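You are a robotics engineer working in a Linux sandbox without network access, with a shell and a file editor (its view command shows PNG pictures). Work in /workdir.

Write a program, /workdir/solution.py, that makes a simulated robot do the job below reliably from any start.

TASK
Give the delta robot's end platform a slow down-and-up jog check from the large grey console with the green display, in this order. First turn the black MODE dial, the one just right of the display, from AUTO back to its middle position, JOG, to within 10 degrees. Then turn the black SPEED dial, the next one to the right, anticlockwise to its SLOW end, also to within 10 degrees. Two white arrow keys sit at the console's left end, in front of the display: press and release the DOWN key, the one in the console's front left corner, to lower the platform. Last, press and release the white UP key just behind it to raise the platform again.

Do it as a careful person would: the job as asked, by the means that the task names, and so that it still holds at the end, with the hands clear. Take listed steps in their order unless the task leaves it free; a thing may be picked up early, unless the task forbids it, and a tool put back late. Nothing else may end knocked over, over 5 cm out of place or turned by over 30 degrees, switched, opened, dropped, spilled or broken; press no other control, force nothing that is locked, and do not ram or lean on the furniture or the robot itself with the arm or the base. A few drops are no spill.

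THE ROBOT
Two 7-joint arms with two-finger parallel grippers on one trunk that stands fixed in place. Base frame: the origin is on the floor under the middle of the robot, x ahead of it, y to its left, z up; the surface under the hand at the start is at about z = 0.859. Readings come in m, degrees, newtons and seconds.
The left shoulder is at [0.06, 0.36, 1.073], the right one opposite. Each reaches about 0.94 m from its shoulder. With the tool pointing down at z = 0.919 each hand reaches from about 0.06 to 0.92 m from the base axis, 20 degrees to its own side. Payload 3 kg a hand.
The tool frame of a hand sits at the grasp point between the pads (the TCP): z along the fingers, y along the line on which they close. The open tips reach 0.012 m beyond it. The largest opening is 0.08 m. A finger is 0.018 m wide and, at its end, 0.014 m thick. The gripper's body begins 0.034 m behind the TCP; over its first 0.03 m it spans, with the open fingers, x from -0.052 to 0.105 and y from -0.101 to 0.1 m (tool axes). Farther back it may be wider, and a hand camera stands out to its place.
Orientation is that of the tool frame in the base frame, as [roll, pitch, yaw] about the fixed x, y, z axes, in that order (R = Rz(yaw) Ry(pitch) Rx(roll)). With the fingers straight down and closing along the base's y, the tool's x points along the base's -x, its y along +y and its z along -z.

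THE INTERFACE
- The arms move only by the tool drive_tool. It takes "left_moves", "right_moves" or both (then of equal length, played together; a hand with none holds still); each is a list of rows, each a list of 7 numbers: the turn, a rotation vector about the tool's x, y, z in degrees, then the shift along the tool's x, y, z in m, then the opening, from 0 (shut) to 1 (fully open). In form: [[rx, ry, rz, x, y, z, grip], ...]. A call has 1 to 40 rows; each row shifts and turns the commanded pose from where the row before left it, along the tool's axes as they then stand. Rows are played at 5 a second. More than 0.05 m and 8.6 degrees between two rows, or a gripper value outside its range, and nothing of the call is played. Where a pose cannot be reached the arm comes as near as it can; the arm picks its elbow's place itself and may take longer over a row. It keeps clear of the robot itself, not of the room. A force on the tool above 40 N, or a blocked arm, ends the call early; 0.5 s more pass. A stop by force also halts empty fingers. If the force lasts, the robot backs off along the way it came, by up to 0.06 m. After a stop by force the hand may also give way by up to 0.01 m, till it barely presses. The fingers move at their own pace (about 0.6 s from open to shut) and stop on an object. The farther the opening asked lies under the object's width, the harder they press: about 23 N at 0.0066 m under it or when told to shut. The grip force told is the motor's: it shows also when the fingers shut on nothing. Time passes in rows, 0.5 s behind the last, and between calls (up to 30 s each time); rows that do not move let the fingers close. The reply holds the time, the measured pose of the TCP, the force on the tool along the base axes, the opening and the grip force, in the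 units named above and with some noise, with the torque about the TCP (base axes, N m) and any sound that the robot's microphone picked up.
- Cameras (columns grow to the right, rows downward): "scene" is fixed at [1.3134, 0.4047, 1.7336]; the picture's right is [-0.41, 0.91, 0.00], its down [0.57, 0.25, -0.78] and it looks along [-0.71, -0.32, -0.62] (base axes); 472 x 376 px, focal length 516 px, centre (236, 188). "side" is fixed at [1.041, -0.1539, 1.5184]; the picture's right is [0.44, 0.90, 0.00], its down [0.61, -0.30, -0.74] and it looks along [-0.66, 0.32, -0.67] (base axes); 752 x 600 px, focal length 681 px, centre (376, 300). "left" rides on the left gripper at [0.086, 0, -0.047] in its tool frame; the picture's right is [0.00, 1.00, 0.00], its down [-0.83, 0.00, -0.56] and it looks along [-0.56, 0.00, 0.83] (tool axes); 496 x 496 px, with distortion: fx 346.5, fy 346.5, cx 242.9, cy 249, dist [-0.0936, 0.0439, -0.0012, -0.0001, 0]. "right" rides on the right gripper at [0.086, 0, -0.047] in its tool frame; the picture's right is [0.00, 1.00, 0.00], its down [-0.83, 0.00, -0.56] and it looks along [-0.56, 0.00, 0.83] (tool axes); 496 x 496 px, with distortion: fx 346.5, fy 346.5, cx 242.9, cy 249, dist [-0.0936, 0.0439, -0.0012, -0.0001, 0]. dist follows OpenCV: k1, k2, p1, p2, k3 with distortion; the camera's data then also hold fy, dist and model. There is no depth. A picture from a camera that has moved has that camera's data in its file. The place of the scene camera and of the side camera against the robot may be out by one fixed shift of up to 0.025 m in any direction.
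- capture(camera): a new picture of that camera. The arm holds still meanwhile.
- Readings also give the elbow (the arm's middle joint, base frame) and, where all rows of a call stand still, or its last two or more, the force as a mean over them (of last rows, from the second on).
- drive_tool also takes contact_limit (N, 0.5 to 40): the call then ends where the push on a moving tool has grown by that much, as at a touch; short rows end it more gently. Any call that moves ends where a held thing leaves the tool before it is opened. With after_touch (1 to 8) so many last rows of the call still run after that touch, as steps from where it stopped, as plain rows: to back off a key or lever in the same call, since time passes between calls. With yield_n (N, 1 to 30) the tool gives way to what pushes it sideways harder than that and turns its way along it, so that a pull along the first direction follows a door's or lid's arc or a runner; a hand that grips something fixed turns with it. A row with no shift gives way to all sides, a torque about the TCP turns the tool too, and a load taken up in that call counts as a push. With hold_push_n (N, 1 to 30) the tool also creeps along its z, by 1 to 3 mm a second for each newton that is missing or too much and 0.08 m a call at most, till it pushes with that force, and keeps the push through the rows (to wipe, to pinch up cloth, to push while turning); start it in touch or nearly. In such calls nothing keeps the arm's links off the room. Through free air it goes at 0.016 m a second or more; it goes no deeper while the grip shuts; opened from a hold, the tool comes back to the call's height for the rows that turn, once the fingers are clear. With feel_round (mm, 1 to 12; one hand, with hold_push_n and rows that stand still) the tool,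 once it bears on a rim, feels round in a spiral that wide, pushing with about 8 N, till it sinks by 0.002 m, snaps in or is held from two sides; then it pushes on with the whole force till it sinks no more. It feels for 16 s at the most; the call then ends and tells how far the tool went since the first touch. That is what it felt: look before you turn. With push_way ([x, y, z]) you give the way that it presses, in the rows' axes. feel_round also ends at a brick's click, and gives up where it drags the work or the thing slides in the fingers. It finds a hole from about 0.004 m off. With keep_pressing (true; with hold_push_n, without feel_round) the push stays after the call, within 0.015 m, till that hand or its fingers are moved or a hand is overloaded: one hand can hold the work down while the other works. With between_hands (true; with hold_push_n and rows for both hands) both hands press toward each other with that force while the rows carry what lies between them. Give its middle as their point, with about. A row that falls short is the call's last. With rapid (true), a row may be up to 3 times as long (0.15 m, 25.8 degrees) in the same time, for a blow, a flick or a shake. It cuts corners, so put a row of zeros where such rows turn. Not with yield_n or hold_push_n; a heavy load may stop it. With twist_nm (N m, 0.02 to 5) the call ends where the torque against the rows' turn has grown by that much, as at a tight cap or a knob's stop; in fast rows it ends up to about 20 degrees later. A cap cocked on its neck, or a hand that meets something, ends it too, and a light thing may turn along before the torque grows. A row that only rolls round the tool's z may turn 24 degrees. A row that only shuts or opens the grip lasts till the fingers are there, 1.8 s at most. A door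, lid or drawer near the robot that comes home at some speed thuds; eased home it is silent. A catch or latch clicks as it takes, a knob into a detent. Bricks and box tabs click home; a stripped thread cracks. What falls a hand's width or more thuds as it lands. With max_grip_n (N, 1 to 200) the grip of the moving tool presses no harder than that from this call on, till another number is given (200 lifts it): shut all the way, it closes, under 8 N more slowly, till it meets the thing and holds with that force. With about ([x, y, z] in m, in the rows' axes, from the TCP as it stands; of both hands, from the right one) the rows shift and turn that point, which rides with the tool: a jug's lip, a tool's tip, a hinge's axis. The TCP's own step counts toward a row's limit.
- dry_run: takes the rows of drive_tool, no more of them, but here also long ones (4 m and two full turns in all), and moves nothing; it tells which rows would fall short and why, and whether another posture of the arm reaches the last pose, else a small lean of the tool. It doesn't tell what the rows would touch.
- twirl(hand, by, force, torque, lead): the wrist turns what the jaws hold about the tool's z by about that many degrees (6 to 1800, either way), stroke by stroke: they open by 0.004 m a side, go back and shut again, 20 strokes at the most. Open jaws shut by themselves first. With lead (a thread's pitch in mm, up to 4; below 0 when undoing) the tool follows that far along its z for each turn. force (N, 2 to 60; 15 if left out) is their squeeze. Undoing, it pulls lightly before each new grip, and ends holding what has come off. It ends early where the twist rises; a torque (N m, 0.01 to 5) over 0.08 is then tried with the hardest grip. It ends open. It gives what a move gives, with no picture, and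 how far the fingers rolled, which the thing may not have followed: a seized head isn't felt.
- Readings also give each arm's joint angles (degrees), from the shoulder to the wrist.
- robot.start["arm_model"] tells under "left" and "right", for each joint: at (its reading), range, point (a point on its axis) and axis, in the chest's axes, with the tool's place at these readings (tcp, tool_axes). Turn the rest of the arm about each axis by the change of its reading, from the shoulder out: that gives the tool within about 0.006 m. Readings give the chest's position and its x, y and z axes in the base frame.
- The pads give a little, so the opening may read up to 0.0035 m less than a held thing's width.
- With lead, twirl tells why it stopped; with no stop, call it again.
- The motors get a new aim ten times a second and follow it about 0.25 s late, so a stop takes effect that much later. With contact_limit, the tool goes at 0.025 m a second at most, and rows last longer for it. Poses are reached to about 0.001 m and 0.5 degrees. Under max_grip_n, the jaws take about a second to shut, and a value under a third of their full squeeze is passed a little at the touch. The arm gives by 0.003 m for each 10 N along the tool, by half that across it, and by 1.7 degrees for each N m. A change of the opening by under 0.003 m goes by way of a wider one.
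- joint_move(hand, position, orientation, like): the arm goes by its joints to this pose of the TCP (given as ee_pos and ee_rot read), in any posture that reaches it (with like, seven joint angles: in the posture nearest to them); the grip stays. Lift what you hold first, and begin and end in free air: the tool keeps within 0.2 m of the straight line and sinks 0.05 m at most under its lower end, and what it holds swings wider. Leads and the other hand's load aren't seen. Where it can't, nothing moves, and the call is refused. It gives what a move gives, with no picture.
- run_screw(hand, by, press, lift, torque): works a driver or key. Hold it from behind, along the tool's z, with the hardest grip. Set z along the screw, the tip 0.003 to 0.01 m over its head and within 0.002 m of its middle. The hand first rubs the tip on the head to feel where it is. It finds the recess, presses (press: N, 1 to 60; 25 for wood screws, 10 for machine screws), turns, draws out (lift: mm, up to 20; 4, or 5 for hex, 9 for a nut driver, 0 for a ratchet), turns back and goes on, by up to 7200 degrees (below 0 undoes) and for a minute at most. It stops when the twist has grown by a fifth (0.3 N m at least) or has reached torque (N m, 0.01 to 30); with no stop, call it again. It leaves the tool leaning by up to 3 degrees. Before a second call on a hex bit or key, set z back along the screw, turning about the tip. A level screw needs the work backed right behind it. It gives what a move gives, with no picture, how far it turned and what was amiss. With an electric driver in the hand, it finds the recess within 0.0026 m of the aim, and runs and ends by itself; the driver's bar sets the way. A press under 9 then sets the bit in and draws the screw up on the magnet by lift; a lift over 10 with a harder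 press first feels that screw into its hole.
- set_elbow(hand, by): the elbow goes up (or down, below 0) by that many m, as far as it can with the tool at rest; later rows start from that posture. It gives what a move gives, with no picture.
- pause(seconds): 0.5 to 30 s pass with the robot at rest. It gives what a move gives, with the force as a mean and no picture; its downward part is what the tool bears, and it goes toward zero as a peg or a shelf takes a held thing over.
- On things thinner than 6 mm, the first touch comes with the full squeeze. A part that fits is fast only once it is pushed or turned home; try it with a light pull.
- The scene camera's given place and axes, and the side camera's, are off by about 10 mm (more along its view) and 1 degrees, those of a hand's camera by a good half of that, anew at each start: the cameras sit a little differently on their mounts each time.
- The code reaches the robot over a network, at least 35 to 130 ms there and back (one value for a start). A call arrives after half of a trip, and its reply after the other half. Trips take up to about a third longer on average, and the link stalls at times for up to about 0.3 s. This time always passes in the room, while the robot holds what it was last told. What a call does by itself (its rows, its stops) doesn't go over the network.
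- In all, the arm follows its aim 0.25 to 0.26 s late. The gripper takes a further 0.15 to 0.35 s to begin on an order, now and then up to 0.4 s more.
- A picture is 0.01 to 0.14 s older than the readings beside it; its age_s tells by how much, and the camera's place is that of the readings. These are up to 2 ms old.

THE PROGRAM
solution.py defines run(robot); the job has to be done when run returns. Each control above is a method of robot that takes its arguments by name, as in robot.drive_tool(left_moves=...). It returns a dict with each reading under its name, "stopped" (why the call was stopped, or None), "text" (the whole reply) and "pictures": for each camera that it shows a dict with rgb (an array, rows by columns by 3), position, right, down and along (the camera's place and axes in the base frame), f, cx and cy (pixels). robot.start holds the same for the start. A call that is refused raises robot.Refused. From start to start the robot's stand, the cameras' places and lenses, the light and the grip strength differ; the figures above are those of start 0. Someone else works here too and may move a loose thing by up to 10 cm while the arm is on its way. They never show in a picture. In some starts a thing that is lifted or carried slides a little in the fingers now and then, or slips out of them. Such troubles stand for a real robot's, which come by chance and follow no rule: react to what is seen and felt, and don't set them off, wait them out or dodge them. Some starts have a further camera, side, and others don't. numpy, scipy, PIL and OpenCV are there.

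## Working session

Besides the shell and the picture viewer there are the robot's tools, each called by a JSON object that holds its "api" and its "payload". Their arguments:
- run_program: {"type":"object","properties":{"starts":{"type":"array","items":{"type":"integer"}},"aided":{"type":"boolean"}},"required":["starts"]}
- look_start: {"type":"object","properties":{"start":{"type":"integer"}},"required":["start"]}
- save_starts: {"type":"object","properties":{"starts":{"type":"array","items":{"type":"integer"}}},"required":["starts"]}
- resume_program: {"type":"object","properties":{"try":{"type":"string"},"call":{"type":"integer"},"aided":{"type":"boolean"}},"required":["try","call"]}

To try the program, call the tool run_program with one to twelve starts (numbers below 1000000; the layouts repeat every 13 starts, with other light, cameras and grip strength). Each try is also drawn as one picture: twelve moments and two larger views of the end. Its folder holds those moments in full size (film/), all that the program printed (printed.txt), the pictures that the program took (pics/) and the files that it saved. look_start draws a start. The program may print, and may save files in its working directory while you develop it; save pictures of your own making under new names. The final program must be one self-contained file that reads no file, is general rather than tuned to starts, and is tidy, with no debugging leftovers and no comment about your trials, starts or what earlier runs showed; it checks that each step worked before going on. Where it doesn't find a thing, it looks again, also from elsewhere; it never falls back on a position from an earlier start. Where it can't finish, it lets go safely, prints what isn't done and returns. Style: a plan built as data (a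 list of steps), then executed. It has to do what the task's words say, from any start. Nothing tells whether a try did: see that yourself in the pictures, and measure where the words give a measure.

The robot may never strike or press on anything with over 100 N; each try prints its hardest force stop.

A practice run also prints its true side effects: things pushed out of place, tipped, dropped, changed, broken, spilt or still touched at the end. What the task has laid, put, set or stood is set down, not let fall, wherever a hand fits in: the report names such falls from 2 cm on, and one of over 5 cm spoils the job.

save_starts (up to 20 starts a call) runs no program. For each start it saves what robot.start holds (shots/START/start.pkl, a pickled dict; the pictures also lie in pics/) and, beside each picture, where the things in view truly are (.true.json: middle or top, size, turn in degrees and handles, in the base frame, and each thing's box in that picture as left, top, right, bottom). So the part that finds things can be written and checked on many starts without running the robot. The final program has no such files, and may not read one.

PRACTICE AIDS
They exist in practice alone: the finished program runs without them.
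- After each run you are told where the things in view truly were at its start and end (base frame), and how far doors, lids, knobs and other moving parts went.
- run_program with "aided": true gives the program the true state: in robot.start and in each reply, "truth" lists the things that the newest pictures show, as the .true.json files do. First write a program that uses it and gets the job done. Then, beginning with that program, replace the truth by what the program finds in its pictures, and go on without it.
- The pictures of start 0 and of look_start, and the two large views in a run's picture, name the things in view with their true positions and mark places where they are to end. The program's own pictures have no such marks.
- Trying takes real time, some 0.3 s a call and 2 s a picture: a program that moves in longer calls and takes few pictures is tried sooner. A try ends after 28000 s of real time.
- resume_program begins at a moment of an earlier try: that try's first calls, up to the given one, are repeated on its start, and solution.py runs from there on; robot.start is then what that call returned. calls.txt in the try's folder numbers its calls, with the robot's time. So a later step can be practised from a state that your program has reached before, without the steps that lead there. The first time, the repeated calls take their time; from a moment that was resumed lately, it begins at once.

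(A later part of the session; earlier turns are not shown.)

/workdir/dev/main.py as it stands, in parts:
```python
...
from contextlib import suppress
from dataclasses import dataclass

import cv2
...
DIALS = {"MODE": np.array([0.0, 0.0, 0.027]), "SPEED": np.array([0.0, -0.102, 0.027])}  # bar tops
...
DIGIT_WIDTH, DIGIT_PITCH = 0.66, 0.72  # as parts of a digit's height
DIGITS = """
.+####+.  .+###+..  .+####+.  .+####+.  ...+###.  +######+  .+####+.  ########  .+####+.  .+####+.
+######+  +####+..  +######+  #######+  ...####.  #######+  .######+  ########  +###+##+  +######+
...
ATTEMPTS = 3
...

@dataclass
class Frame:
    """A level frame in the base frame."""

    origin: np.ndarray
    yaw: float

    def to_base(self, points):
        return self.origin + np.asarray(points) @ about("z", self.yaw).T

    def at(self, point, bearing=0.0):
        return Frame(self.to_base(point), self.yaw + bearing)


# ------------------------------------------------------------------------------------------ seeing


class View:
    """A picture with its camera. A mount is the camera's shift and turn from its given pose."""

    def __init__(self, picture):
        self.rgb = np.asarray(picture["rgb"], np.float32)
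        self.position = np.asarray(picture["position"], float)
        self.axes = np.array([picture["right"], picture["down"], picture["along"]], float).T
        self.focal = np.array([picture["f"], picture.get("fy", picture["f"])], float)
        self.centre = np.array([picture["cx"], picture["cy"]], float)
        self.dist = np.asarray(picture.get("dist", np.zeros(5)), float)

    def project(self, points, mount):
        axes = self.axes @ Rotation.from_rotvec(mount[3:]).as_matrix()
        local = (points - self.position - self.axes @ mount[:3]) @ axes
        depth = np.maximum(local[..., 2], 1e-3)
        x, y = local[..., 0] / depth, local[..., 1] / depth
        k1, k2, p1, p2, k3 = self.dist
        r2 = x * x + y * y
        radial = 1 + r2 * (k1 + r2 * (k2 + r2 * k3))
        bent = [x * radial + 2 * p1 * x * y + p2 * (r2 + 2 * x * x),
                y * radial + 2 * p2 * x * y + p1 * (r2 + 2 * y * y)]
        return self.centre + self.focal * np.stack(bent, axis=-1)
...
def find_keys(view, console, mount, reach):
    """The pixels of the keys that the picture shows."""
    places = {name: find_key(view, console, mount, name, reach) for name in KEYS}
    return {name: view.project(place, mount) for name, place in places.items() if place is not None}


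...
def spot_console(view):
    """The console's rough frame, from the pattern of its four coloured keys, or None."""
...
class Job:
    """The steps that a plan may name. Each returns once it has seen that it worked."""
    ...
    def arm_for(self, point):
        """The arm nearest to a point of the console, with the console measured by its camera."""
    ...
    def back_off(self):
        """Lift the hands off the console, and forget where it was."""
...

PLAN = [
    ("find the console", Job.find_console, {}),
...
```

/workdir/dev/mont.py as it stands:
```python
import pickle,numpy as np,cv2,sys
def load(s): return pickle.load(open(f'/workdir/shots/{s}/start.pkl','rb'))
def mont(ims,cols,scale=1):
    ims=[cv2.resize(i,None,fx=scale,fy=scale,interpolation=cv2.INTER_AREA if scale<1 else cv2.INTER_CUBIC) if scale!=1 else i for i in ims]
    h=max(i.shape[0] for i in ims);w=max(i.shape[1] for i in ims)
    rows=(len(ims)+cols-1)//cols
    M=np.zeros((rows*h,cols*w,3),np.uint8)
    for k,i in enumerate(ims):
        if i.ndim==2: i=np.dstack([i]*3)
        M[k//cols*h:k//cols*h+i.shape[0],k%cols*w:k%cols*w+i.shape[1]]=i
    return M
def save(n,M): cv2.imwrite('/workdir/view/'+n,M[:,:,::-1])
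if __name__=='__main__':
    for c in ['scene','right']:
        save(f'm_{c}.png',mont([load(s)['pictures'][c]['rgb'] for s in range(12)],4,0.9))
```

```bash
cd /workdir/dev; python - <<'EOF'
s=open('main.py').read()
s=s[:s.index('PLAN = [')]+'''@dataclass
class Step:
    title: str
    action: Callable
    details: dict = field(default_factory=dict)
    always: bool = False  # also after a step that failed


PLAN = [
    Step("find the console", Job.find_console),
    Step("turn MODE from AUTO to JOG", Job.turn_dial, {"dial": "MODE", "goal": 0.0}),
    Step("turn SPEED to SLOW", Job.turn_dial, {"dial": "SPEED", "goal": 45.0}),
    Step("lower the platform with DOWN", Job.jog, {"key": "DOWN", "lowered": True}),
    Step("raise the platform with UP", Job.jog, {"key": "UP", "lowered": False}),
    Step("take the hands clear", Job.clear_hands, always=True),
]


def carry_out(job, step):
    """Do one step, looking anew after each trouble; tells whether it was done."""
    for _ in range(ATTEMPTS):
        try:
            print(f"{step.title}: {step.action(job, **step.details)}")
            return True
        except (Trouble, job.robot.Refused) as trouble:
            print(f"{step.title} did not work: {trouble}")
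            job.back_off()
    return False


def run(robot):
    job = Job(robot)
    undone = []
    for step in PLAN:
        if (undone and not step.always) or not carry_out(job, step):
            undone.append(step.title)
    print(f"Not done: {'; '.join(undone)}." if undone else "The jog check is done.")
'''
s=s.replace("from dataclasses import dataclass\n","from dataclasses import dataclass, field\nfrom typing import Callable\n")
open('main.py','w').write(s)
EOF
cp main.py ../solution.py; python -m pyflakes main.py 2>&1 | head; awk 'length>110' main.py; sed -n '225,520p' main.py
```

```text
python3.13: No module named pyflakes
    hits = []  # for each key, where the rays of its blobs are a metre under the camera, as x + iy
    for _, hue in COLOUR_KEYS.values():
        blobs = colour_blobs(view, hue)
        if not blobs:
            return None
        hits.append([complex(x, y) / -z for x, y, z in view.rays(blobs) if z < -0.1])
    places = np.array([KEYS[name] for name in COLOUR_KEYS])
    layout = places[:, 0] + 1j * places[:, 1]
    spread = layout - layout.mean()
    guesses = []
    for seen in map(np.array, itertools.product(*hits)):
        gain = np.vdot(spread, seen) / np.vdot(spread, spread)
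        drop = 1 / max(abs(gain), 1e-6)
        misfit = np.abs(seen - seen.mean() - gain * spread).max() * drop
        if misfit < 0.006 and 0.08 < drop < 1.5:
            foot = (seen.mean() - gain * layout.mean()) * drop
            origin = view.position + [foot.real, foot.imag, -drop - places[0, 2]]
            guesses.append((misfit, Frame(origin, np.degrees(np.angle(gain)))))
    return min(guesses, key=lambda guess: guess[0])[1] if guesses else None


def fit_console(views, console):
    """The console's frame and the camera's mount that fit the keys in one hand's pictures."""
    mount = np.zeros(6)
    mount_doubt = np.array([0.006] * 3 + [np.radians(0.7)] * 3)
    pixel_doubt = 0.7

    def misses(values):
        frame = Frame(values[:3], values[3])
        return np.array([view.project(frame.to_base(KEYS[name]), values[4:]) - pixel
                         for view, name, pixel in sightings])

    def cost(values):
        return np.r_[misses(values).ravel() / pixel_doubt, values[4:] / mount_doubt]

    for reach in (0.020, 0.008, 0.004):
        sightings = [(view, name, pixel) for view in views
                     for name, pixel in find_keys(view, console, mount, reach).items()]
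        if len(sightings) < 2 * len(views):
            raise Trouble("too few of the console's keys were seen")
        fit = least_squares(cost, np.r_[console.origin, console.yaw, mount], loss="soft_l1", x_scale="jac")
        console, mount = Frame(fit.x[:3], fit.x[3]), fit.x[4:]
    doubt = np.sqrt(np.diag(np.linalg.pinv(fit.jac.T @ fit.jac))[:3])
    if np.median(np.linalg.norm(misses(fit.x), axis=1)) > 2.0 or doubt.max() > 0.0015:
        raise Trouble("the pictures do not fix the console's place well enough")
    return console, mount


def read_pointer(view, console, mount, dial):
    """The bearing of the white line on the dial's bar, or None."""
    pattern = stencil(POINTER, 0.0068, 0.0032)
    bearings = np.arange(-70.0, 71.0)
    scores = []
    for bearing in bearings:
        frame = console.at(DIALS[dial], bearing).at([POINTER_RADIUS, 0, 0])
        scores.append(best_match(view.top_view(frame, mount, 0.0104, 0.0052).mean(axis=2), pattern)[0])
    scores = np.array(scores)
    if scores.max() < 0.7:
        return None
    near_best = np.abs(bearings - bearings[scores.argmax()]) < 10
    return float(np.average(bearings, weights=np.maximum(scores - scores.max() + 0.02, 0) * near_best))


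def read_digit(cell, height):
    """The digit of that height in pixels that a small picture shows, or None."""
    marks = np.array([list("".join(line.split())) for line in DIGITS.strip().splitlines()])
    shades = np.float32((marks == "#") + 0.5 * (marks == "+"))
    size = (round(DIGIT_WIDTH * height), height)
    scores = np.array([cv2.matchTemplate(cell, cv2.resize(shape, size), cv2.TM_CCOEFF_NORMED).max()
                       for shape in np.hsplit(shades, 10)])
    runner_up, best = np.sort(scores)[-2:]
    return str(scores.argmax()) if best > 0.7 and best - runner_up > 0.05 else None


def read_height(view, console, mount):
    """The platform's height in mm, the second word in the display's lower line, or None."""
    line = view.top_view(console.at(HEIGHT_LINE), mount, 0.011, 0.060)[..., 1]
    dark, bright = np.percentile(line, [20, 98])
    slack = 4
    ink = np.pad(np.clip((line - dark) / max(bright - dark, 40), 0, 1), slack).astype(np.float32)
    inked = np.flatnonzero(ink.max(axis=0) > 0.55)
    words = np.split(inked, np.flatnonzero(np.diff(inked) * PIXEL > WORD_GAP) + 1)
    if len(words) < 3:
        return None
    rows = np.flatnonzero(ink[:, words[1]].max(axis=1) > 0.55)
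    height, width = rows[-1] + 1 - rows[0], words[1][-1] + 1 - words[1][0]
    length = width / (DIGIT_PITCH * height)
    count = max(round(length), 1)
    if not 0.008 < height * PIXEL < 0.016 or abs(length - count) > 0.3:
        return None
    borders = words[1][0] + np.arange(count + 1) * width // count
    band = ink[rows[0] - slack:rows[-1] + 1 + slack]
    digits = [read_digit(band[:, left - slack:right + slack], height)
              for left, right in zip(borders, borders[1:])]
    return None if None in digits else int("".join(digits))


# ------------------------------------------------------------------------------------------ moving


class Arm:
    """One arm, with what its own camera has measured of the console."""

    def __init__(self, robot, side):
        self.robot, self.side = robot, side
        self.reading = robot.start
        self.opening = FULL_OPENING
        self.outward = 1.0 if side == "left" else -1.0
        self.rest_height = self.position[2]
        self.console = self.mount = None

    @property
    def position(self):
        return np.array(self.reading[f"{self.side}_ee_pos"], float)

    @property
    def axes(self):
        return about("xyz", self.reading[f"{self.side}_ee_rot"])

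    def row(self, turn=(0, 0, 0), shift=(0, 0, 0)):
        return [float(value) for value in (*turn, *shift, self.opening / FULL_OPENING)]

    def drive(self, rows, **limits):
        self.reading = self.robot.drive_tool(**{f"{self.side}_moves": rows}, **limits)

    def turn_to(self, axes):
        """The turn about the tool's axes, in degrees, that brings them to these."""
        return Rotation.from_matrix(self.axes.T @ axes).as_rotvec(degrees=True)

    def move(self, position, axes, step=0.04, **limits):
        """Go straight to the pose through free air."""
        turn, shift = self.turn_to(axes), self.axes.T @ (position - self.position)
        count = int(max(np.linalg.norm(shift) / step, np.linalg.norm(turn) / 8)) + 1
        turned = [Rotation.from_rotvec(turn * k / count, degrees=True) for k in range(count)]
        rows = [self.row(turn / count, so_far.inv().apply(shift / count)) for so_far in turned]
        for first in range(0, count, 40):
            self.drive(rows[first:first + 40], **limits)
            if self.reading["stopped"]:
                raise Trouble(f"the {self.side} hand was stopped: {self.reading['stopped']}")

    def approach(self, position, axes):
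        """Come down gently on a pose close to the panel and trim the last millimetres."""
        self.move(position + 0.03 * UPWARD, axes)
        for _ in range(5):
            self.move(position, axes, step=0.005, contact_limit=6)
            if np.linalg.norm(self.position - position) < 0.001:
                break
        if np.linalg.norm(self.position - position) > 0.003 or np.linalg.norm(self.turn_to(axes)) > 3:
            raise Trouble(f"the {self.side} hand does not get to the control")

    def set_fingers(self, opening, **limits):
        """Open or shut the fingers; gives their opening."""
        self.opening = opening
        self.drive([self.row()] * 3, **limits)
        return self.reading[f"{self.side}_opening"]

    def rise(self, height):
        if self.position[2] < height:
            self.move(np.append(self.position[:2], height), self.axes, step=0.02)

    def rest(self):
        place = np.array([REST[0], REST[1] * self.outward, self.rest_height])
        if np.linalg.norm(self.position - place) > 0.02:
            self.rise(self.rest_height - 0.1)
            self.move(place, FINGERS_DOWN)

    def look(self):
        """A picture from the hand's camera, once the hand has come to rest."""
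        self.drive([self.row()])
        return View(self.robot.capture(camera=self.side)["pictures"][self.side])

    def look_at(self, frame, distance, yaw, pitch, roll):
        """Aim the hand's camera at the frame's origin and take a picture."""
        axes = hand_axes(frame.yaw + yaw, pitch, roll)
        self.move(frame.origin - axes @ (CAMERA_PLACE + distance * CAMERA_SIGHT), axes)
        return self.look()

    def examine(self, point, bearing, read, *details):
        """Look closely at a point of the console, from one place after another, till read tells."""
        for viewpoint in CLOSE_LOOKS:
            view = self.look_at(self.console.at(point, bearing), *viewpoint)
            if (result := read(view, self.console, self.mount, *details)) is not None:
                return result
        return None


# ----------------------------------------------------------------------------------------- the job


class Job:
    """The steps that a plan may name. Each returns once it has seen that it worked."""

    def __init__(self, robot):
        self.robot = robot
        self.arms = {side: Arm(robot, side) for side in ("right", "left")}
        self.console = None
        self.first_height = self.height = None  # of the platform
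        self.jogged = False
        self.unused_pictures = dict(robot.start["pictures"])

    def search_views(self):
        """Pictures that may show the console: those at hand first, then new ones from elsewhere."""
        pictures, self.unused_pictures = self.unused_pictures, {}
        for camera in sorted(pictures, key=lambda camera: camera not in self.arms):
            yield View(pictures[camera])
        for arm in self.arms.values():
            arm.rest()
        for camera in self.robot.start["pictures"]:
            yield View(self.robot.capture(camera=camera)["pictures"][camera])
        for arm in self.arms.values():
            for ahead, aside in LOOKOUTS:
                arm.move(np.array([ahead, aside * arm.outward, arm.rest_height]), FINGERS_DOWN)
                yield arm.look()
            arm.rest()

    def find_console(self):
        for view in self.search_views():
            console = spot_console(view)
            if console is not None and len(find_keys(view, console, np.zeros(6), 0.010)) > len(COLOUR_KEYS):
                self.console = console
                return "found"
        raise Trouble("no picture shows the console")

    def arm_for(self, point):
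        """The arm nearest to a point of the console, with the console measured by its camera."""
        if self.console is None:
            self.find_console()
        arm = self.arms["left" if self.console.to_base(point)[1] > 0 else "right"]
        for other in self.arms.values():
            if other is not arm:
                other.rest()
        if arm.console is None:
            own_side = np.array([0.0, 0.03 * arm.outward, 0.0])
            views = [arm.look_at(self.console.at(own_side + aim), *viewpoint) for aim, viewpoint in SURVEY]
            arm.console, arm.mount = fit_console(views, spot_console(views[0]) or self.console)
        return arm

    def turn_dial(self, dial, goal):
        arm = self.arm_for(DIALS[dial])
        arm.opening = DIAL_OPENING
        bearing = self.dial_bearing(arm, dial, 0.0)
        if abs(bearing - goal) > DIAL_TOLERANCE:
            self.twist(arm, dial, bearing, goal)
            bearing = self.dial_bearing(arm, dial, goal)
        if abs(bearing - goal) > DIAL_TOLERANCE:
            raise Trouble(f"the pointer is {bearing - goal:+.0f} degrees from its mark")
        return f"the pointer is {bearing - goal:+.1f} degrees from its mark"

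    def dial_bearing(self, arm, dial, look_along):
        bearing = arm.examine(DIALS[dial], look_along, read_pointer, dial)
        if bearing is None:
            raise Trouble("the dial's pointer is not to be seen")
        return bearing

    def twist(self, arm, dial, bearing, goal):
        """Pinch the dial's bar from above, turn it and let go."""
        top = arm.console.to_base(DIALS[dial])
        arm.approach(top + (TIP_LENGTH - DIAL_GRIP_DEPTH) * UPWARD, hand_axes(arm.console.yaw + bearing))
        try:
            if not 0.003 < arm.set_fingers(0.0, max_grip_n=15) < 0.016:
                raise Trouble("the fingers did not shut on the dial's bar")
            count = int(abs(goal - bearing) / 4) + 1
            arm.drive([arm.row(turn=(0, 0, (bearing - goal) / count))] * count, twist_nm=0.5)
        finally:
            arm.set_fingers(DIAL_OPENING)
        arm.rise(top[2] + 0.07)

    def jog(self, key, lowered):
        """Press an arrow key, so that the platform ends lowered, or back at its first height."""
        arm = self.arm_for(KEYS[key])
        arm.opening = 0.0
        if not self.jogged:
            self.first_height = self.height = arm.examine(HEIGHT_LINE, 0.0, read_height)
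        rows = KEY_ROWS
        if not lowered and self.drop is not None:
            rows += int(np.clip(round((self.drop - PLAIN_JOG) / JOG_PER_ROW), 0, 15))
        clicked = self.press(arm, key, rows)
        self.height = arm.examine(HEIGHT_LINE, 0.0, read_height)
        if self.drop is None:
            if not clicked:
                raise Trouble("the key did not click, and the display is not to be read")
            return "the key clicked; the display is not to be read"
        account = f"the platform stands at {self.height} mm; it began at {self.first_height} mm"
        if (self.drop >= LEAST_JOG) != lowered:
            raise Trouble(account)
        return account

    @property
    def drop(self):
        """How many mm the platform stands under its first height, or None."""
        return None if None in (self.first_height, self.height) else self.first_height - self.height

    def press(self, arm, key, rows):
        """Hold the key down with the shut fingers for so many rows; tells whether it clicked."""
        top = arm.examine(KEYS[key], 0.0, confirm_key, key)
        if top is None:
```

{"api": "save_starts", "payload": {"starts": [200,201,202,203,204,205,206,207,208,209,210,211,212,213,214,215,216,217,218,219]}}

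```text
shots/200: start.pkl, pics/000_scene.true.json, pics/000_right.true.json, pics/000_left.true.json, pics/000_side.true.json
shots/201: start.pkl, pics/000_scene.true.json, pics/000_right.true.json, pics/000_left.true.json, pics/000_side.true.json
shots/202: start.pkl, pics/000_scene.true.json, pics/000_right.true.json, pics/000_left.true.json, pics/000_side.true.json
shots/203: start.pkl, pics/000_scene.true.json, pics/000_right.true.json, pics/000_left.true.json, pics/000_side.true.json
shots/204: start.pkl, pics/000_scene.true.json, pics/000_right.true.json, pics/000_left.true.json, pics/000_side.true.json
shots/205: start.pkl, pics/000_scene.true.json, pics/000_right.true.json, pics/000_left.true.json, pics/000_side.true.json
shots/206: start.pkl, pics/000_scene.true.json, pics/000_right.true.json, pics/000_left.true.json, pics/000_side.true.json
shots/207: start.pkl, pics/000_scene.true.json, pics/000_right.true.json, pics/000_left.true.json, pics/000_side.true.json
shots/208: start.pkl, pics/000_scene.true.json, pics/000_right.true.json, pics/000_left.true.json, pics/000_side.true.json
shots/209: start.pkl, pics/000_scene.true.json, pics/000_right.true.json, pics/000_left.true.json, pics/000_side.true.json
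shots/210: start.pkl, pics/000_scene.true.json, pics/000_right.true.json, pics/000_left.true.json, pics/000_side.true.json
shots/211: start.pkl, pics/000_scene.true.json, pics/000_right.true.json, pics/000_left.true.json, pics/000_side.true.json
shots/212: start.pkl, pics/000_scene.true.json, pics/000_right.true.json, pics/000_left.true.json, pics/000_side.true.json
shots/213: start.pkl, pics/000_scene.true.json, pics/000_right.true.json, pics/000_left.true.json, pics/000_side.true.json
shots/214: start.pkl, pics/000_scene.true.json, pics/000_right.true.json, pics/000_left.true.json, pics/000_side.true.json
shots/215: start.pkl, pics/000_scene.true.json, pics/000_right.true.json, pics/000_left.true.json, pics/000_side.true.json
shots/216: start.pkl, pics/000_scene.true.json, pics/000_right.true.json, pics/000_left.true.json, pics/000_side.true.json
shots/217: start.pkl, pics/000_scene.true.json, pics/000_right.true.json, pics/000_left.true.json, pics/000_side.true.json
shots/218: start.pkl, pics/000_scene.true.json, pics/000_right.true.json, pics/000_left.true.json, pics/000_side.true.json
shots/219: start.pkl, pics/000_scene.true.json, pics/000_right.true.json, pics/000_left.true.json, pics/000_side.true.json
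```

```bash
cd /workdir/dev; cat > t9.py <<'EOF'
from main import *
from mont import *
import json,glob
np.set_printoptions(suppress=True,precision=0)
ims=[]
for s in list(range(20))+list(range(200,220)):
    S=load(s); m=None
    for f in glob.glob(f'../shots/{s}/pics/*.true.json'):
        T=json.load(open(f)); T=T if isinstance(T,list) else T.get('things',T)
        for t in T:
            if t['name']=='mode dial': m=np.array(t['pivot'])
    out=[]
    for cam in sorted(S['pictures'],key=lambda c:c not in('left','right')):
        v=View(S['pictures'][cam]); c=spot_console(v)
        if c is None: out.append(f'{cam}:-'); continue
        n=len(find_keys(v,c,np.zeros(6),0.010))
        out.append(f"{cam}:{n}k {np.linalg.norm(c.origin-m)*1e3:.0f}mm {c.yaw:.0f}d")
    print(s,round(m[0],2),S['left_ee_pos'][2],S['right_ee_pos'][2],'|'.join(out), S['pictures']['right']['rgb'].mean((0,1)),S['pictures']['left']['rgb'].mean((0,1)))
    if s>=200: ims.append(S['pictures']['right']['rgb'])
save('e4.png',mont(ims,5,0.55))
EOF
python t9.py
```

```text
0 0.69 1.1395 1.1684 right:7k 3mm 1d|left:-|scene:8k 34mm -1d|side:10k 15mm 0d [128. 109. 102.] [131. 113. 105.]
1 0.79 1.1325 1.2143 right:8k 11mm -0d|left:-|scene:7k 12mm 1d|side:9k 18mm -0d [132. 121. 115.] [117. 113. 111.]
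2 0.74 1.1699 1.1398 right:7k 9mm -0d|left:-|scene:8k 18mm 0d|side:7k 20mm -1d [154. 142. 135.] [121. 105.  95.]
3 0.69 1.1833 1.2192 right:5k 5mm 0d|left:-|scene:10k 18mm 0d|side:8k 38mm -0d [127. 111. 105.] [134. 112. 100.]
4 0.79 1.2039 1.2266 right:6k 15mm -0d|left:-|scene:9k 23mm -1d|side:9k 10mm 0d [132. 111. 101.] [151. 136. 128.]
5 0.74 1.151 1.2168 right:8k 6mm 0d|left:-|scene:10k 8mm 0d|side:6k 20mm -1d [124. 111. 106.] [147. 134. 129.]
6 0.69 1.1337 1.2115 right:6k 13mm -0d|left:-|scene:10k 25mm -0d|side:6k 18mm 0d [129. 110. 105.] [114.  95.  87.]
7 0.79 1.1419 1.1718 right:6k 6mm -0d|left:-|scene:10k 26mm 1d|side:6k 28mm 0d [125. 114. 109.] [117. 103.  99.]
8 0.74 1.1997 1.176 right:7k 5mm -1d|left:-|scene:8k 20mm 0d|side:8k 12mm -0d [125. 109. 104.] [133. 114. 108.]
9 0.69 1.1315 1.1546 right:5k 9mm -0d|left:-|scene:10k 32mm -0d|side:9k 22mm -0d [115.  97.  92.] [131. 115. 113.]
10 0.79 1.1805 1.1381 right:8k 13mm -1d|left:-|scene:10k 11mm -0d|side:8k 27mm -1d [133. 126. 128.] [137. 122. 121.]
11 0.74 1.1965 1.1598 right:4k 9mm 0d|left:-|scene:9k 19mm 1d|side:8k 22mm -0d [136. 128. 123.] [149. 136. 126.]
12 0.74 1.2114 1.2283 right:6k 5mm -1d|left:-|scene:8k 30mm -1d|side:6k 37mm 0d [133. 115. 106.] [144. 133. 130.]
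13 0.69 1.1652 1.2056 right:-|left:-|scene:10k 20mm 0d|side:9k 23mm -1d [120.  96.  91.] [123. 106. 100.]
14 0.79 1.1832 1.2041 right:7k 8mm -0d|left:-|scene:10k 54mm 1d|side:8k 26mm 0d [132. 120. 117.] [165. 150. 147.]
15 0.74 1.1867 1.1848 right:5k 5mm 0d|left:-|scene:10k 27mm -2d|side:7k 17mm -0d [119. 107. 107.] [118. 102. 102.]
16 0.69 1.238 1.148 right:7k 6mm -0d|left:-|scene:6k 28mm 0d|side:8k 25mm -1d [131. 126. 126.] [124. 105. 100.]
17 0.79 1.1774 1.1799 right:9k 8mm -1d|left:-|scene:9k 16mm 0d|side:7k 31mm -0d [137. 128. 124.] [146. 131. 128.]
18 0.74 1.2261 1.2382 right:8k 13mm 0d|left:-|scene:8k 31mm -0d|side:10k 11mm -0d [135. 119. 111.] [146. 131. 122.]
19 0.69 1.1606 1.1637 right:6k 4mm -0d|left:-|scene:6k 32mm -0d|side:7k 32mm 0d [116.  97.  89.] [121. 105. 101.]
200 0.74 1.1396 1.2271 right:8k 11mm -0d|left:-|scene:9k 47mm -1d|side:9k 25mm -0d [132. 127. 130.] [159. 151. 152.]
201 0.69 1.164 1.1955 right:7k 6mm 0d|left:-|scene:7k 21mm 0d|side:9k 30mm -1d [130. 116. 116.] [122. 104. 100.]
202 0.79 1.2185 1.1557 right:4k 11mm -0d|left:-|scene:8k 19mm 0d|side:9k 36mm -0d [122. 115. 116.] [130. 116. 113.]
203 0.74 1.2169 1.1394 right:6k 9mm 0d|left:-|scene:8k 13mm -0d|side:9k 18mm 0d [120. 120. 117.] [133. 117. 107.]
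204 0.69 1.13 1.1336 right:5k 8mm -0d|left:-|scene:6k 20mm 1d|side:8k 17mm -1d [124. 112. 112.] [114. 106. 111.]
205 0.79 1.1333 1.165 right:6k 6mm -0d|left:-|scene:10k 19mm 1d|side:6k 28mm 0d [116. 107. 104.] [144. 136. 130.]
206 0.74 1.1633 1.1442 right:-|left:-|scene:8k 22mm -0d|side:7k 45mm -0d [124. 109. 104.] [134. 123. 120.]
207 0.74 1.239 1.1383 right:6k 12mm -0d|left:-|scene:7k 56mm -1d|side:6k 9mm -1d [121. 111. 109.] [133. 119. 113.]
208 0.69 1.1418 1.2031 right:6k 11mm 0d|left:-|scene:10k 15mm 0d|side:9k 31mm -1d [138. 119. 111.] [148. 140. 132.]
209 0.79 1.2098 1.1705 right:6k 5mm 0d|left:-|scene:8k 30mm 0d|side:9k 24mm 0d [151. 144. 133.] [140. 123. 111.]
210 0.74 1.152 1.1681 right:4k 2mm 0d|left:-|scene:9k 19mm -0d|side:6k 29mm -1d [147. 133. 131.] [170. 148. 140.]
211 0.69 1.153 1.2176 right:-|left:-|scene:8k 31mm -1d|side:6k 12mm -0d [130. 110. 102.] [124. 104.  95.]
212 0.79 1.2049 1.2193 right:9k 12mm -0d|left:-|scene:9k 16mm -0d|side:8k 15mm -0d [152. 141. 131.] [151. 133. 120.]
213 0.74 1.189 1.227 right:6k 3mm -1d|left:-|scene:8k 30mm -1d|side:8k 27mm -1d [144. 129. 128.] [148. 127. 127.]
214 0.69 1.2087 1.1343 right:-|left:-|scene:9k 28mm -1d|side:8k 27mm -1d [129. 108. 102.] [125. 107. 103.]
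215 0.79 1.1331 1.1784 right:7k 6mm -0d|left:-|scene:10k 26mm -0d|side:10k 17mm -0d [128. 118. 118.] [146. 136. 138.]
216 0.74 1.1977 1.2183 right:8k 8mm 0d|left:-|scene:8k 22mm 1d|side:8k 18mm -0d [127. 120. 117.] [149. 134. 128.]
217 0.69 1.1648 1.1693 right:3k 7mm -0d|left:-|scene:9k 23mm -1d|side:8k 20mm 1d [121. 106. 102.] [128. 109. 105.]
218 0.79 1.1831 1.2384 right:5k 2mm 0d|left:-|scene:8k 15mm -1d|side:8k 11mm -0d [122. 129. 131.] [135. 121. 112.]
219 0.74 1.1759 1.2221 right:5k 5mm -1d|left:-|scene:9k 15mm -1d|side:8k 15mm -0d [132. 104.  96.] [132. 117. 114.]
```

View /workdir/view/e4.png

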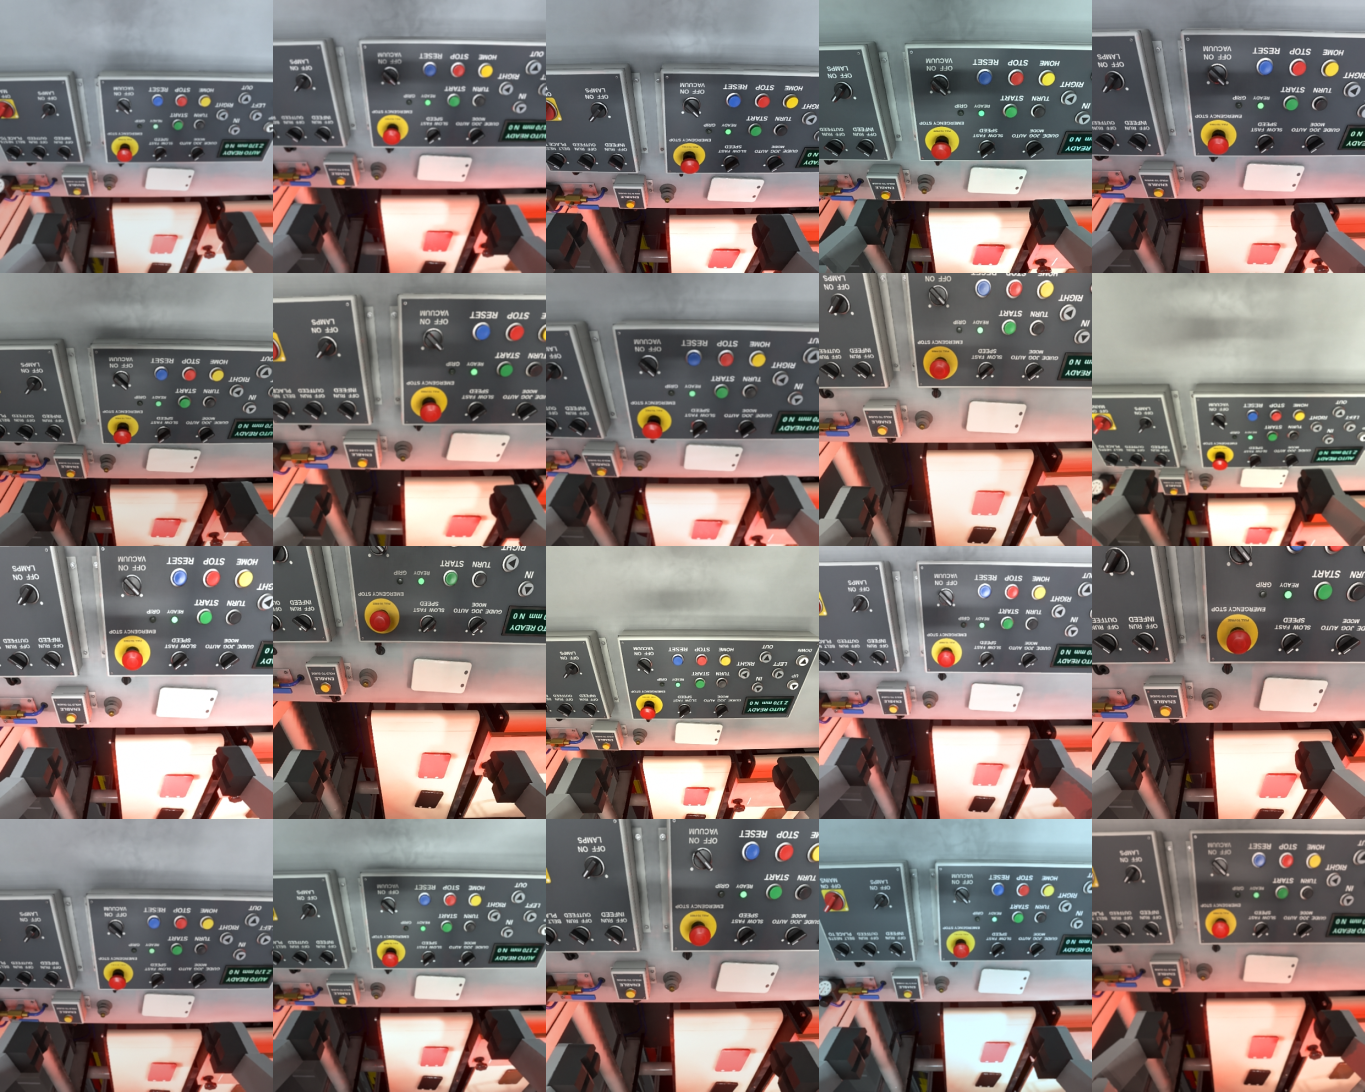

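```bash
cd /workdir/dev; python - <<'EOF'
s=open('main.py').read()
def swap(old,new):
    global s
    assert s.count(old)==1,(s.count(old),old)
    s=s.replace(old,new)
swap("""spot_console(views[0]) or self.console)
""","""spot_console(views[0]) or self.console)
            self.console = arm.console
""")
swap("""        arm = self.arm_for(DIALS[dial])
""","""        \"\"\"Bring the dial's pointer to the goal's bearing.\"\"\"
        arm = self.arm_for(np.mean(list(DIALS.values()), axis=0))
""")
swap('''DIGITS = """
''','''# The display's typeface, from 0 to 9.
DIGITS = """
''')
open('main.py','w').write(s)
EOF
cp main.py ../solution.py; python -c "import main"; sed -n 1,85p main.py
```

```text
"""Slow down-and-up jog check of the delta robot, done from its console.

The console is found by its coloured keys and measured with the camera of each hand that works on
it. The steps of PLAN are then done in order: a dial is checked by the pointer line on its bar, a
key by the platform's height on the display.
"""
import itertools
from contextlib import suppress
from dataclasses import dataclass, field
from typing import Callable

import cv2
import numpy as np
from scipy.optimize import least_squares
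from scipy.spatial.transform import Rotation

# The console's shape, in metres. Its frame lies on the panel at the MODE dial's axis: x runs from
# the front edge to the back, y to the left, z up. Bearings are degrees anticlockwise from that x.
KEY_RADIUS = 0.011
COLOUR_KEYS = {  # the middle of the cap, and its hue
    "RESET": ((-0.150, -0.120, 0.008), 222.0),
    "STOP": ((-0.150, -0.065, 0.008), 0.0),
    "HOME": ((-0.150, -0.010, 0.008), 46.0),
    "START": ((-0.086, -0.065, 0.008), 135.0),
}
ARROW_KEYS = {  # the middle of the top, and the bearing of the arrow on it
    "DOWN": ((-0.150, 0.178, 0.012), 180.0),
    "UP": ((-0.080, 0.178, 0.012), 0.0),
    "LEFT": ((-0.114, 0.128, 0.012), 90.0),
    "RIGHT": ((-0.114, 0.042, 0.012), -90.0),
    "IN": ((-0.072, 0.085, 0.012), 0.0),
    "OUT": ((-0.158, 0.085, 0.012), 180.0),
}
KEYS = {name: np.array(place) for name, (place, _) in {**COLOUR_KEYS, **ARROW_KEYS}.items()}
KEY_RIM = KEY_RADIUS * np.array([(np.cos(a), np.sin(a)) for a in np.linspace(0, 2 * np.pi, 40)])
ARROW = np.array([(0.0080, 0.0), (-0.0050, 0.0073), (-0.0050, -0.0073)])
DIALS = {"MODE": np.array([0.0, 0.0, 0.027]), "SPEED": np.array([0.0, -0.102, 0.027])}  # bar tops
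POINTER = np.array([(0.0055, 0.0011), (0.0055, -0.0011), (-0.0055, -0.0011), (-0.0055, 0.0011)])
POINTER_RADIUS = 0.0084
HEIGHT_LINE = np.array([-0.020, 0.130, 0.005])  # the display's line "Z ... mm"
WORD_GAP = 0.004
DIGIT_WIDTH, DIGIT_PITCH = 0.66, 0.72  # as parts of a digit's height
# The display's typeface, from 0 to 9.
DIGITS = """
.+####+.  .+###+..  .+####+.  .+####+.  ...+###.  +######+  .+####+.  ########  .+####+.  .+####+.
+######+  +####+..  +######+  #######+  ...####.  #######+  .######+  ########  +###+##+  +######+
###++###  ##+##+..  ###++###  ##+.+###  ..+####.  ###.....  +##+.+#+  ....+###  ###..###  ###.+###
##+..+##  +.+##+..  +++..###  .+...###  ..#####.  ###+++..  ##+.++..  ....+##.  +##..###  ##+..###
##+..+##  ..+##+..  ....+##+  ..+####+  .+#++##.  #######+  #######.  ...+##+.  .######+  ###..###
##+..+##  ..+##+..  ...+###.  ..+####.  +##.+##.  ###+####  ########  ...###..  .######.  ########
##+..+##  ..+##+..  ..####..  ...++###  ##+++##+  .+...###  ###..###  ..+##+..  ###..###  .#######
##+..+##  ..+##+..  .###+...  ++...+##  ########  .....+##  ##+..+##  ..###...  ##+..+##  .....+##
###..###  ..+##+..  +##+....  ##+..###  ########  ##+.+###  ###+.###  .+##+...  ##+..+##  +#+.+##+
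+######+  ########  ########  ########  ....+##.  #######+  +######+  .+##+...  +##++###  +######+
.+####+.  ########  ########  .+####+.  ....+##.  .#####+.  .+####+.  .+##+...  .+#####.  .+####+.
"""

# The hand.
FINGERS_DOWN = np.diag([-1.0, 1.0, -1.0])
CAMERA_PLACE = np.array([0.086, 0.0, -0.047])
CAMERA_SIGHT = np.array([-0.562, 0.0, 0.827])
TIP_LENGTH = 0.012
FULL_OPENING = 0.08
UPWARD = np.array([0.0, 0.0, 1.0])

# Where to look from: (distance, yaw, pitch, roll) of the hand, against the console's axes.
SURVEY = [  # each with the point to look at
    ((-0.12, 0.03, 0.0), (0.30, 0, 12, 0)),
    ((-0.12, -0.03, 0.0), (0.24, -50, 10, 0)),
    ((-0.12, 0.09, 0.0), (0.26, 0, 5, 25)),
    ((-0.12, -0.03, 0.0), (0.26, 0, 5, -25)),
    ((-0.12, 0.09, 0.0), (0.24, 50, 10, 0)),
]
CLOSE_LOOKS = [(0.15, 0, 0, 0), (0.18, 20, 0, 0), (0.18, -20, 0, 0), (0.21, 0, -8, 0)]
LOOKOUTS = [(0.45, 0.10), (0.62, 0.10), (0.62, 0.35), (0.35, 0.35)]  # ahead, and to its own side
REST = (0.45, 0.38)

PIXEL = 0.0004  # metres a pixel in a top view
ATTEMPTS = 3
DIAL_TOLERANCE = 5.0  # degrees
DIAL_OPENING = 0.032
DIAL_GRIP_DEPTH = 0.015  # of the fingertips under the top of the bar
KEY_PUSH = 7.0  # newtons
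KEY_ROWS = 8  # a plain press, which jogs the platform by about PLAIN_JOG
PLAIN_JOG, JOG_PER_ROW, LEAST_JOG = 60, 9, 20  # mm on the display
```

{"api": "run_program", "payload": {"starts": [1001,1002,1003,1004,1005,1006,1007,1008,1009,1010,1011,1012]}}

```text
start 1001: the program ran to its end; ended at 106 s after 85 calls; force stops 0; side effects: none; picture: runs/012_start1001/film.png
truly, at the start (base frame, m): mode dial middle [0.688, -0.02, 0.873], turned to 90.0 degrees (shut 0.0, open 90.0); speed dial middle [0.688, -0.122, 0.873], turned to 90.0 degrees (shut 0.0, open 90.0); down key middle [0.538, 0.158, 0.867], slid to -0.0 (shut 0.0, open 0.004); up key middle [0.608, 0.158, 0.867], slid to -0.0 (shut 0.0, open 0.004); vacuum switch middle [0.55, -0.218, 0.873], turned to 0.0 degrees (shut 0.0, open 90.0); reset key middle [0.538, -0.14, 0.867], slid to -0.0 (shut 0.0, open 0.004); cycle stop key middle [0.538, -0.085, 0.867], slid to -0.0 (shut 0.0, open 0.004); emergency stop button middle [0.676, -0.218, 0.889], slid to 0.0 (shut 0.0, open 0.008); jog-left key middle [0.574, 0.108, 0.867], slid to -0.0 (shut 0.0, open 0.004); start key middle [0.602, -0.085, 0.867], slid to -0.0 (shut 0.0, open 0.004); home key middle [0.538, -0.03, 0.867], slid to -0.0 (shut 0.0, open 0.004); sample tile middle [0.58, 0.45, 0.805], turned -84.0 degrees; turn key middle [0.602, -0.03, 0.867], slid to -0.0 (shut 0.0, open 0.004); out key middle [0.53, 0.065, 0.867], slid to -0.0 (shut 0.0, open 0.004); in key middle [0.616, 0.065, 0.867], slid to -0.0 (shut 0.0, open 0.004); jog-right key middle [0.574, 0.022, 0.867], slid to -0.0 (shut 0.0, open 0.004)
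truly, at the end (base frame, m): mode dial middle [0.688, -0.02, 0.873], turned to 45.0 degrees (shut 0.0, open 90.0); speed dial middle [0.688, -0.122, 0.873], turned to -0.0 degrees (shut 0.0, open 90.0); down key middle [0.538, 0.158, 0.867], slid to -0.0 (shut 0.0, open 0.004); up key middle [0.608, 0.158, 0.867], slid to -0.0 (shut 0.0, open 0.004); vision lamp switch middle [0.56, -0.397, 0.873], turned to 90.0 degrees (shut 0.0, open 90.0); main switch middle [0.56, -0.507, 0.872], turned to 90.0 degrees (shut 0.0, open 90.0); vacuum switch middle [0.55, -0.218, 0.873], turned to 0.0 degrees (shut 0.0, open 90.0); sample tile middle [0.58, 0.45, 0.805], turned -84.0 degrees; infeed belt switch middle [0.685, -0.383, 0.873], turned to 0.0 degrees (shut 0.0, open 90.0); outfeed belt switch middle [0.685, -0.453, 0.873], turned to 0.0 degrees (shut 0.0, open 90.0); jog-left key middle [0.574, 0.108, 0.867], slid to -0.0 (shut 0.0, open 0.004); emergency stop button middle [0.676, -0.218, 0.889], slid to 0.0 (shut 0.0, open 0.008); reset key middle [0.538, -0.14, 0.867], slid to -0.0 (shut 0.0, open 0.004)
truly, parts that move: mode dial turns from 0 (shut) to 90 (open) degrees: 90 at the start, 44.6 to 90 on the way, 45 at the end; speed dial turns from 0 (shut) to 90 (open) degrees: 90 at the start, -0 to 90 on the way, -0 at the end; down key slides from 0 (shut) to 4 (open) mm: -0 at the start, -0 to 4 on the way, -0 at the end; up key slides from 0 (shut) to 4 (open) mm: -0 at the start, -0 to 4 on the way, -0 at the end; vacuum switch turns from 0 (shut) to 90 (open) degrees: 0 at the start, 0 to 0 on the way, 0 at the end; reset key slides from 0 (shut) to 4 (open) mm: -0 at the start, -0 to -0 on the way, -0 at the end; cycle stop key slides from 0 (shut)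 to 4 (open) mm: -0 at the start, -0 to -0 on the way, -0 at the end; emergency stop button slides from 0 (shut) to 8 (open) mm: 0 at the start, 0 to 0 on the way, 0 at the end
find the console: found
turn MODE from AUTO to JOG: the pointer is -0.4 degrees from its mark
turn SPEED to SLOW: the pointer is -0.5 degrees from its mark
lower the platform with DOWN: the platform stands at 110 mm; it began at 170 mm
raise the platform with UP: the platform stands at 175 mm; it began at 170 mm
take the hands clear: both are up and aside
The jog check is done.

start 1002: the program ran to its end; ended at 106 s after 83 calls; force stops 0; side effects: none; picture: runs/012_start1002/film.png
truly, at the start (base frame, m): mode dial middle [0.788, -0.07, 0.873], turned to 90.0 degrees (shut 0.0, open 90.0); speed dial middle [0.788, -0.172, 0.873], turned to 90.0 degrees (shut 0.0, open 90.0); down key middle [0.638, 0.108, 0.867], slid to -0.0 (shut 0.0, open 0.004); up key middle [0.708, 0.108, 0.867], slid to -0.0 (shut 0.0, open 0.004); vacuum switch middle [0.65, -0.268, 0.873], turned to 0.0 degrees (shut 0.0, open 90.0); reset key middle [0.638, -0.19, 0.867], slid to -0.0 (shut 0.0, open 0.004); vision lamp switch middle [0.66, -0.447, 0.873], turned to 90.0 degrees (shut 0.0, open 90.0); emergency stop button middle [0.776, -0.268, 0.889], slid to 0.0 (shut 0.0, open 0.008); cycle stop key middle [0.638, -0.135, 0.867], slid to -0.0 (shut 0.0, open 0.004); jog-left key middle [0.674, 0.058, 0.867], slid to -0.0 (shut 0.0, open 0.004); start key middle [0.702, -0.135, 0.867], slid to -0.0 (shut 0.0, open 0.004); out key middle [0.63, 0.015, 0.867], slid to -0.0 (shut 0.0, open 0.004); sample tile middle [0.68, 0.4, 0.805], turned -84.0 degrees; infeed belt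 switch middle [0.785, -0.433, 0.873], turned to 0.0 degrees (shut 0.0, open 90.0); home key middle [0.638, -0.08, 0.867], slid to -0.0 (shut 0.0, open 0.004); main switch middle [0.66, -0.557, 0.872], turned to 90.0 degrees (shut 0.0, open 90.0)
truly, at the end (base frame, m): mode dial middle [0.788, -0.07, 0.873], turned to 44.7 degrees (shut 0.0, open 90.0); speed dial middle [0.788, -0.172, 0.873], turned to -0.0 degrees (shut 0.0, open 90.0); down key middle [0.638, 0.108, 0.867], slid to -0.0 (shut 0.0, open 0.004); up key middle [0.708, 0.108, 0.867], slid to -0.0 (shut 0.0, open 0.004); vision lamp switch middle [0.66, -0.447, 0.873], turned to 90.0 degrees (shut 0.0, open 90.0); vacuum switch middle [0.65, -0.268, 0.873], turned to 0.0 degrees (shut 0.0, open 90.0); sample tile middle [0.68, 0.4, 0.805], turned -84.0 degrees; main switch middle [0.66, -0.557, 0.872], turned to 90.0 degrees (shut 0.0, open 90.0); reset key middle [0.638, -0.19, 0.867], slid to -0.0 (shut 0.0, open 0.004)
truly, parts that move: mode dial turns from 0 (shut) to 90 (open) degrees: 90 at the start, 44.7 to 90 on the way, 44.7 at the end; speed dial turns from 0 (shut) to 90 (open) degrees: 90 at the start, -0 to 90 on the way, -0 at the end; down key slides from 0 (shut) to 4 (open) mm: -0 at the start, -0 to 4 on the way, -0 at the end; up key slides from 0 (shut) to 4 (open) mm: -0 at the start, -0 to 4 on the way, -0 at the end; vacuum switch turns from 0 (shut) to 90 (open) degrees: 0 at the start, 0 to 0 on the way, 0 at the end; reset key slides from 0 (shut) to 4 (open) mm: -0 at the start, -0 to -0 on the way, -0 at the end; vision lamp switch turns from 0 (shut) to 90 (open) degrees: 90 at the start, 90 to 90 on the way, 90 at the end; emergency stop button slides from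 0 (shut) to 8 (open) mm: 0 at the start, 0 to 0 on the way, 0 at the end
find the console: found
turn MODE from AUTO to JOG: the pointer is -0.0 degrees from its mark
turn SPEED to SLOW: the pointer is -0.2 degrees from its mark
lower the platform with DOWN: the platform stands at 110 mm; it began at 170 mm
raise the platform with UP: the platform stands at 170 mm; it began at 170 mm
take the hands clear: both are up and aside
The jog check is done.

start 1003: the program ran to its end; ended at 101 s after 84 calls; force stops 0; side effects: none; picture: runs/012_start1003/film.png
truly, at the start (base frame, m): mode dial middle [0.738, -0.02, 0.873], turned to 90.0 degrees (shut 0.0, open 90.0); speed dial middle [0.738, -0.122, 0.873], turned to 90.0 degrees (shut 0.0, open 90.0); down key middle [0.588, 0.158, 0.867], slid to -0.0 (shut 0.0, open 0.004); up key middle [0.658, 0.158, 0.867], slid to -0.0 (shut 0.0, open 0.004); jog-left key middle [0.624, 0.108, 0.867], slid to -0.0 (shut 0.0, open 0.004); out key middle [0.58, 0.065, 0.867], slid to -0.0 (shut 0.0, open 0.004); reset key middle [0.588, -0.14, 0.867], slid to -0.0 (shut 0.0, open 0.004); vacuum switch middle [0.6, -0.218, 0.873], turned to 0.0 degrees (shut 0.0, open 90.0); in key middle [0.666, 0.065, 0.867], slid to -0.0 (shut 0.0, open 0.004); cycle stop key middle [0.588, -0.085, 0.867], slid to -0.0 (shut 0.0, open 0.004); jog-right key middle [0.624, 0.022, 0.867], slid to -0.0 (shut 0.0, open 0.004); home key middle [0.588, -0.03, 0.867], slid to -0.0 (shut 0.0, open 0.004); start key middle [0.652, -0.085, 0.867], slid to -0.0 (shut 0.0, open 0.004); sample tile middle [0.63, 0.45, 0.805], turned -84.0 degrees; emergency stop button middle [0.726, -0.218, 0.889], slid to 0.0 (shut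 0.0, open 0.008); turn key middle [0.652, -0.03, 0.867], slid to -0.0 (shut 0.0, open 0.004)
truly, at the end (base frame, m): mode dial middle [0.738, -0.02, 0.873], turned to 45.2 degrees (shut 0.0, open 90.0); speed dial middle [0.738, -0.122, 0.873], turned to -0.0 degrees (shut 0.0, open 90.0); down key middle [0.588, 0.158, 0.867], slid to -0.0 (shut 0.0, open 0.004); up key middle [0.658, 0.158, 0.867], slid to -0.0 (shut 0.0, open 0.004); vision lamp switch middle [0.61, -0.397, 0.873], turned to 90.0 degrees (shut 0.0, open 90.0); sample tile middle [0.63, 0.45, 0.805], turned -84.0 degrees; main switch middle [0.61, -0.507, 0.872], turned to 90.0 degrees (shut 0.0, open 90.0); vacuum switch middle [0.6, -0.218, 0.873], turned to 0.0 degrees (shut 0.0, open 90.0); jog-left key middle [0.624, 0.108, 0.867], slid to -0.0 (shut 0.0, open 0.004); out key middle [0.58, 0.065, 0.867], slid to -0.0 (shut 0.0, open 0.004); reset key middle [0.588, -0.14, 0.867], slid to -0.0 (shut 0.0, open 0.004); infeed belt switch middle [0.735, -0.383, 0.873], turned to 0.0 degrees (shut 0.0, open 90.0)
truly, parts that move: mode dial turns from 0 (shut) to 90 (open) degrees: 90 at the start, 44.2 to 90 on the way, 45.2 at the end; speed dial turns from 0 (shut) to 90 (open) degrees: 90 at the start, -0 to 90 on the way, -0 at the end; down key slides from 0 (shut) to 4 (open) mm: -0 at the start, -0 to 4 on the way, -0 at the end; up key slides from 0 (shut) to 4 (open) mm: -0 at the start, -0 to 4 on the way, -0 at the end; jog-left key slides from 0 (shut) to 4 (open) mm: -0 at the start, -0 to -0 on the way, -0 at the end; out key slides from 0 (shut) to 4 (open) mm: -0 at the start, -0 to -0 on the way, -0 at the end; reset key slides from 0 (shut) to 4 (open) mm: -0 at the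 start, -0 to -0 on the way, -0 at the end; vacuum switch turns from 0 (shut) to 90 (open) degrees: 0 at the start, 0 to 0 on the way, 0 at the end
find the console: found
turn MODE from AUTO to JOG: the pointer is -0.5 degrees from its mark
turn SPEED to SLOW: the pointer is -0.4 degrees from its mark
lower the platform with DOWN: the platform stands at 110 mm; it began at 170 mm
raise the platform with UP: the platform stands at 170 mm; it began at 170 mm
take the hands clear: both are up and aside
The jog check is done.

start 1004: the program ran to its end; ended at 106 s after 85 calls; force stops 0; side effects: none; picture: runs/012_start1004/film.png
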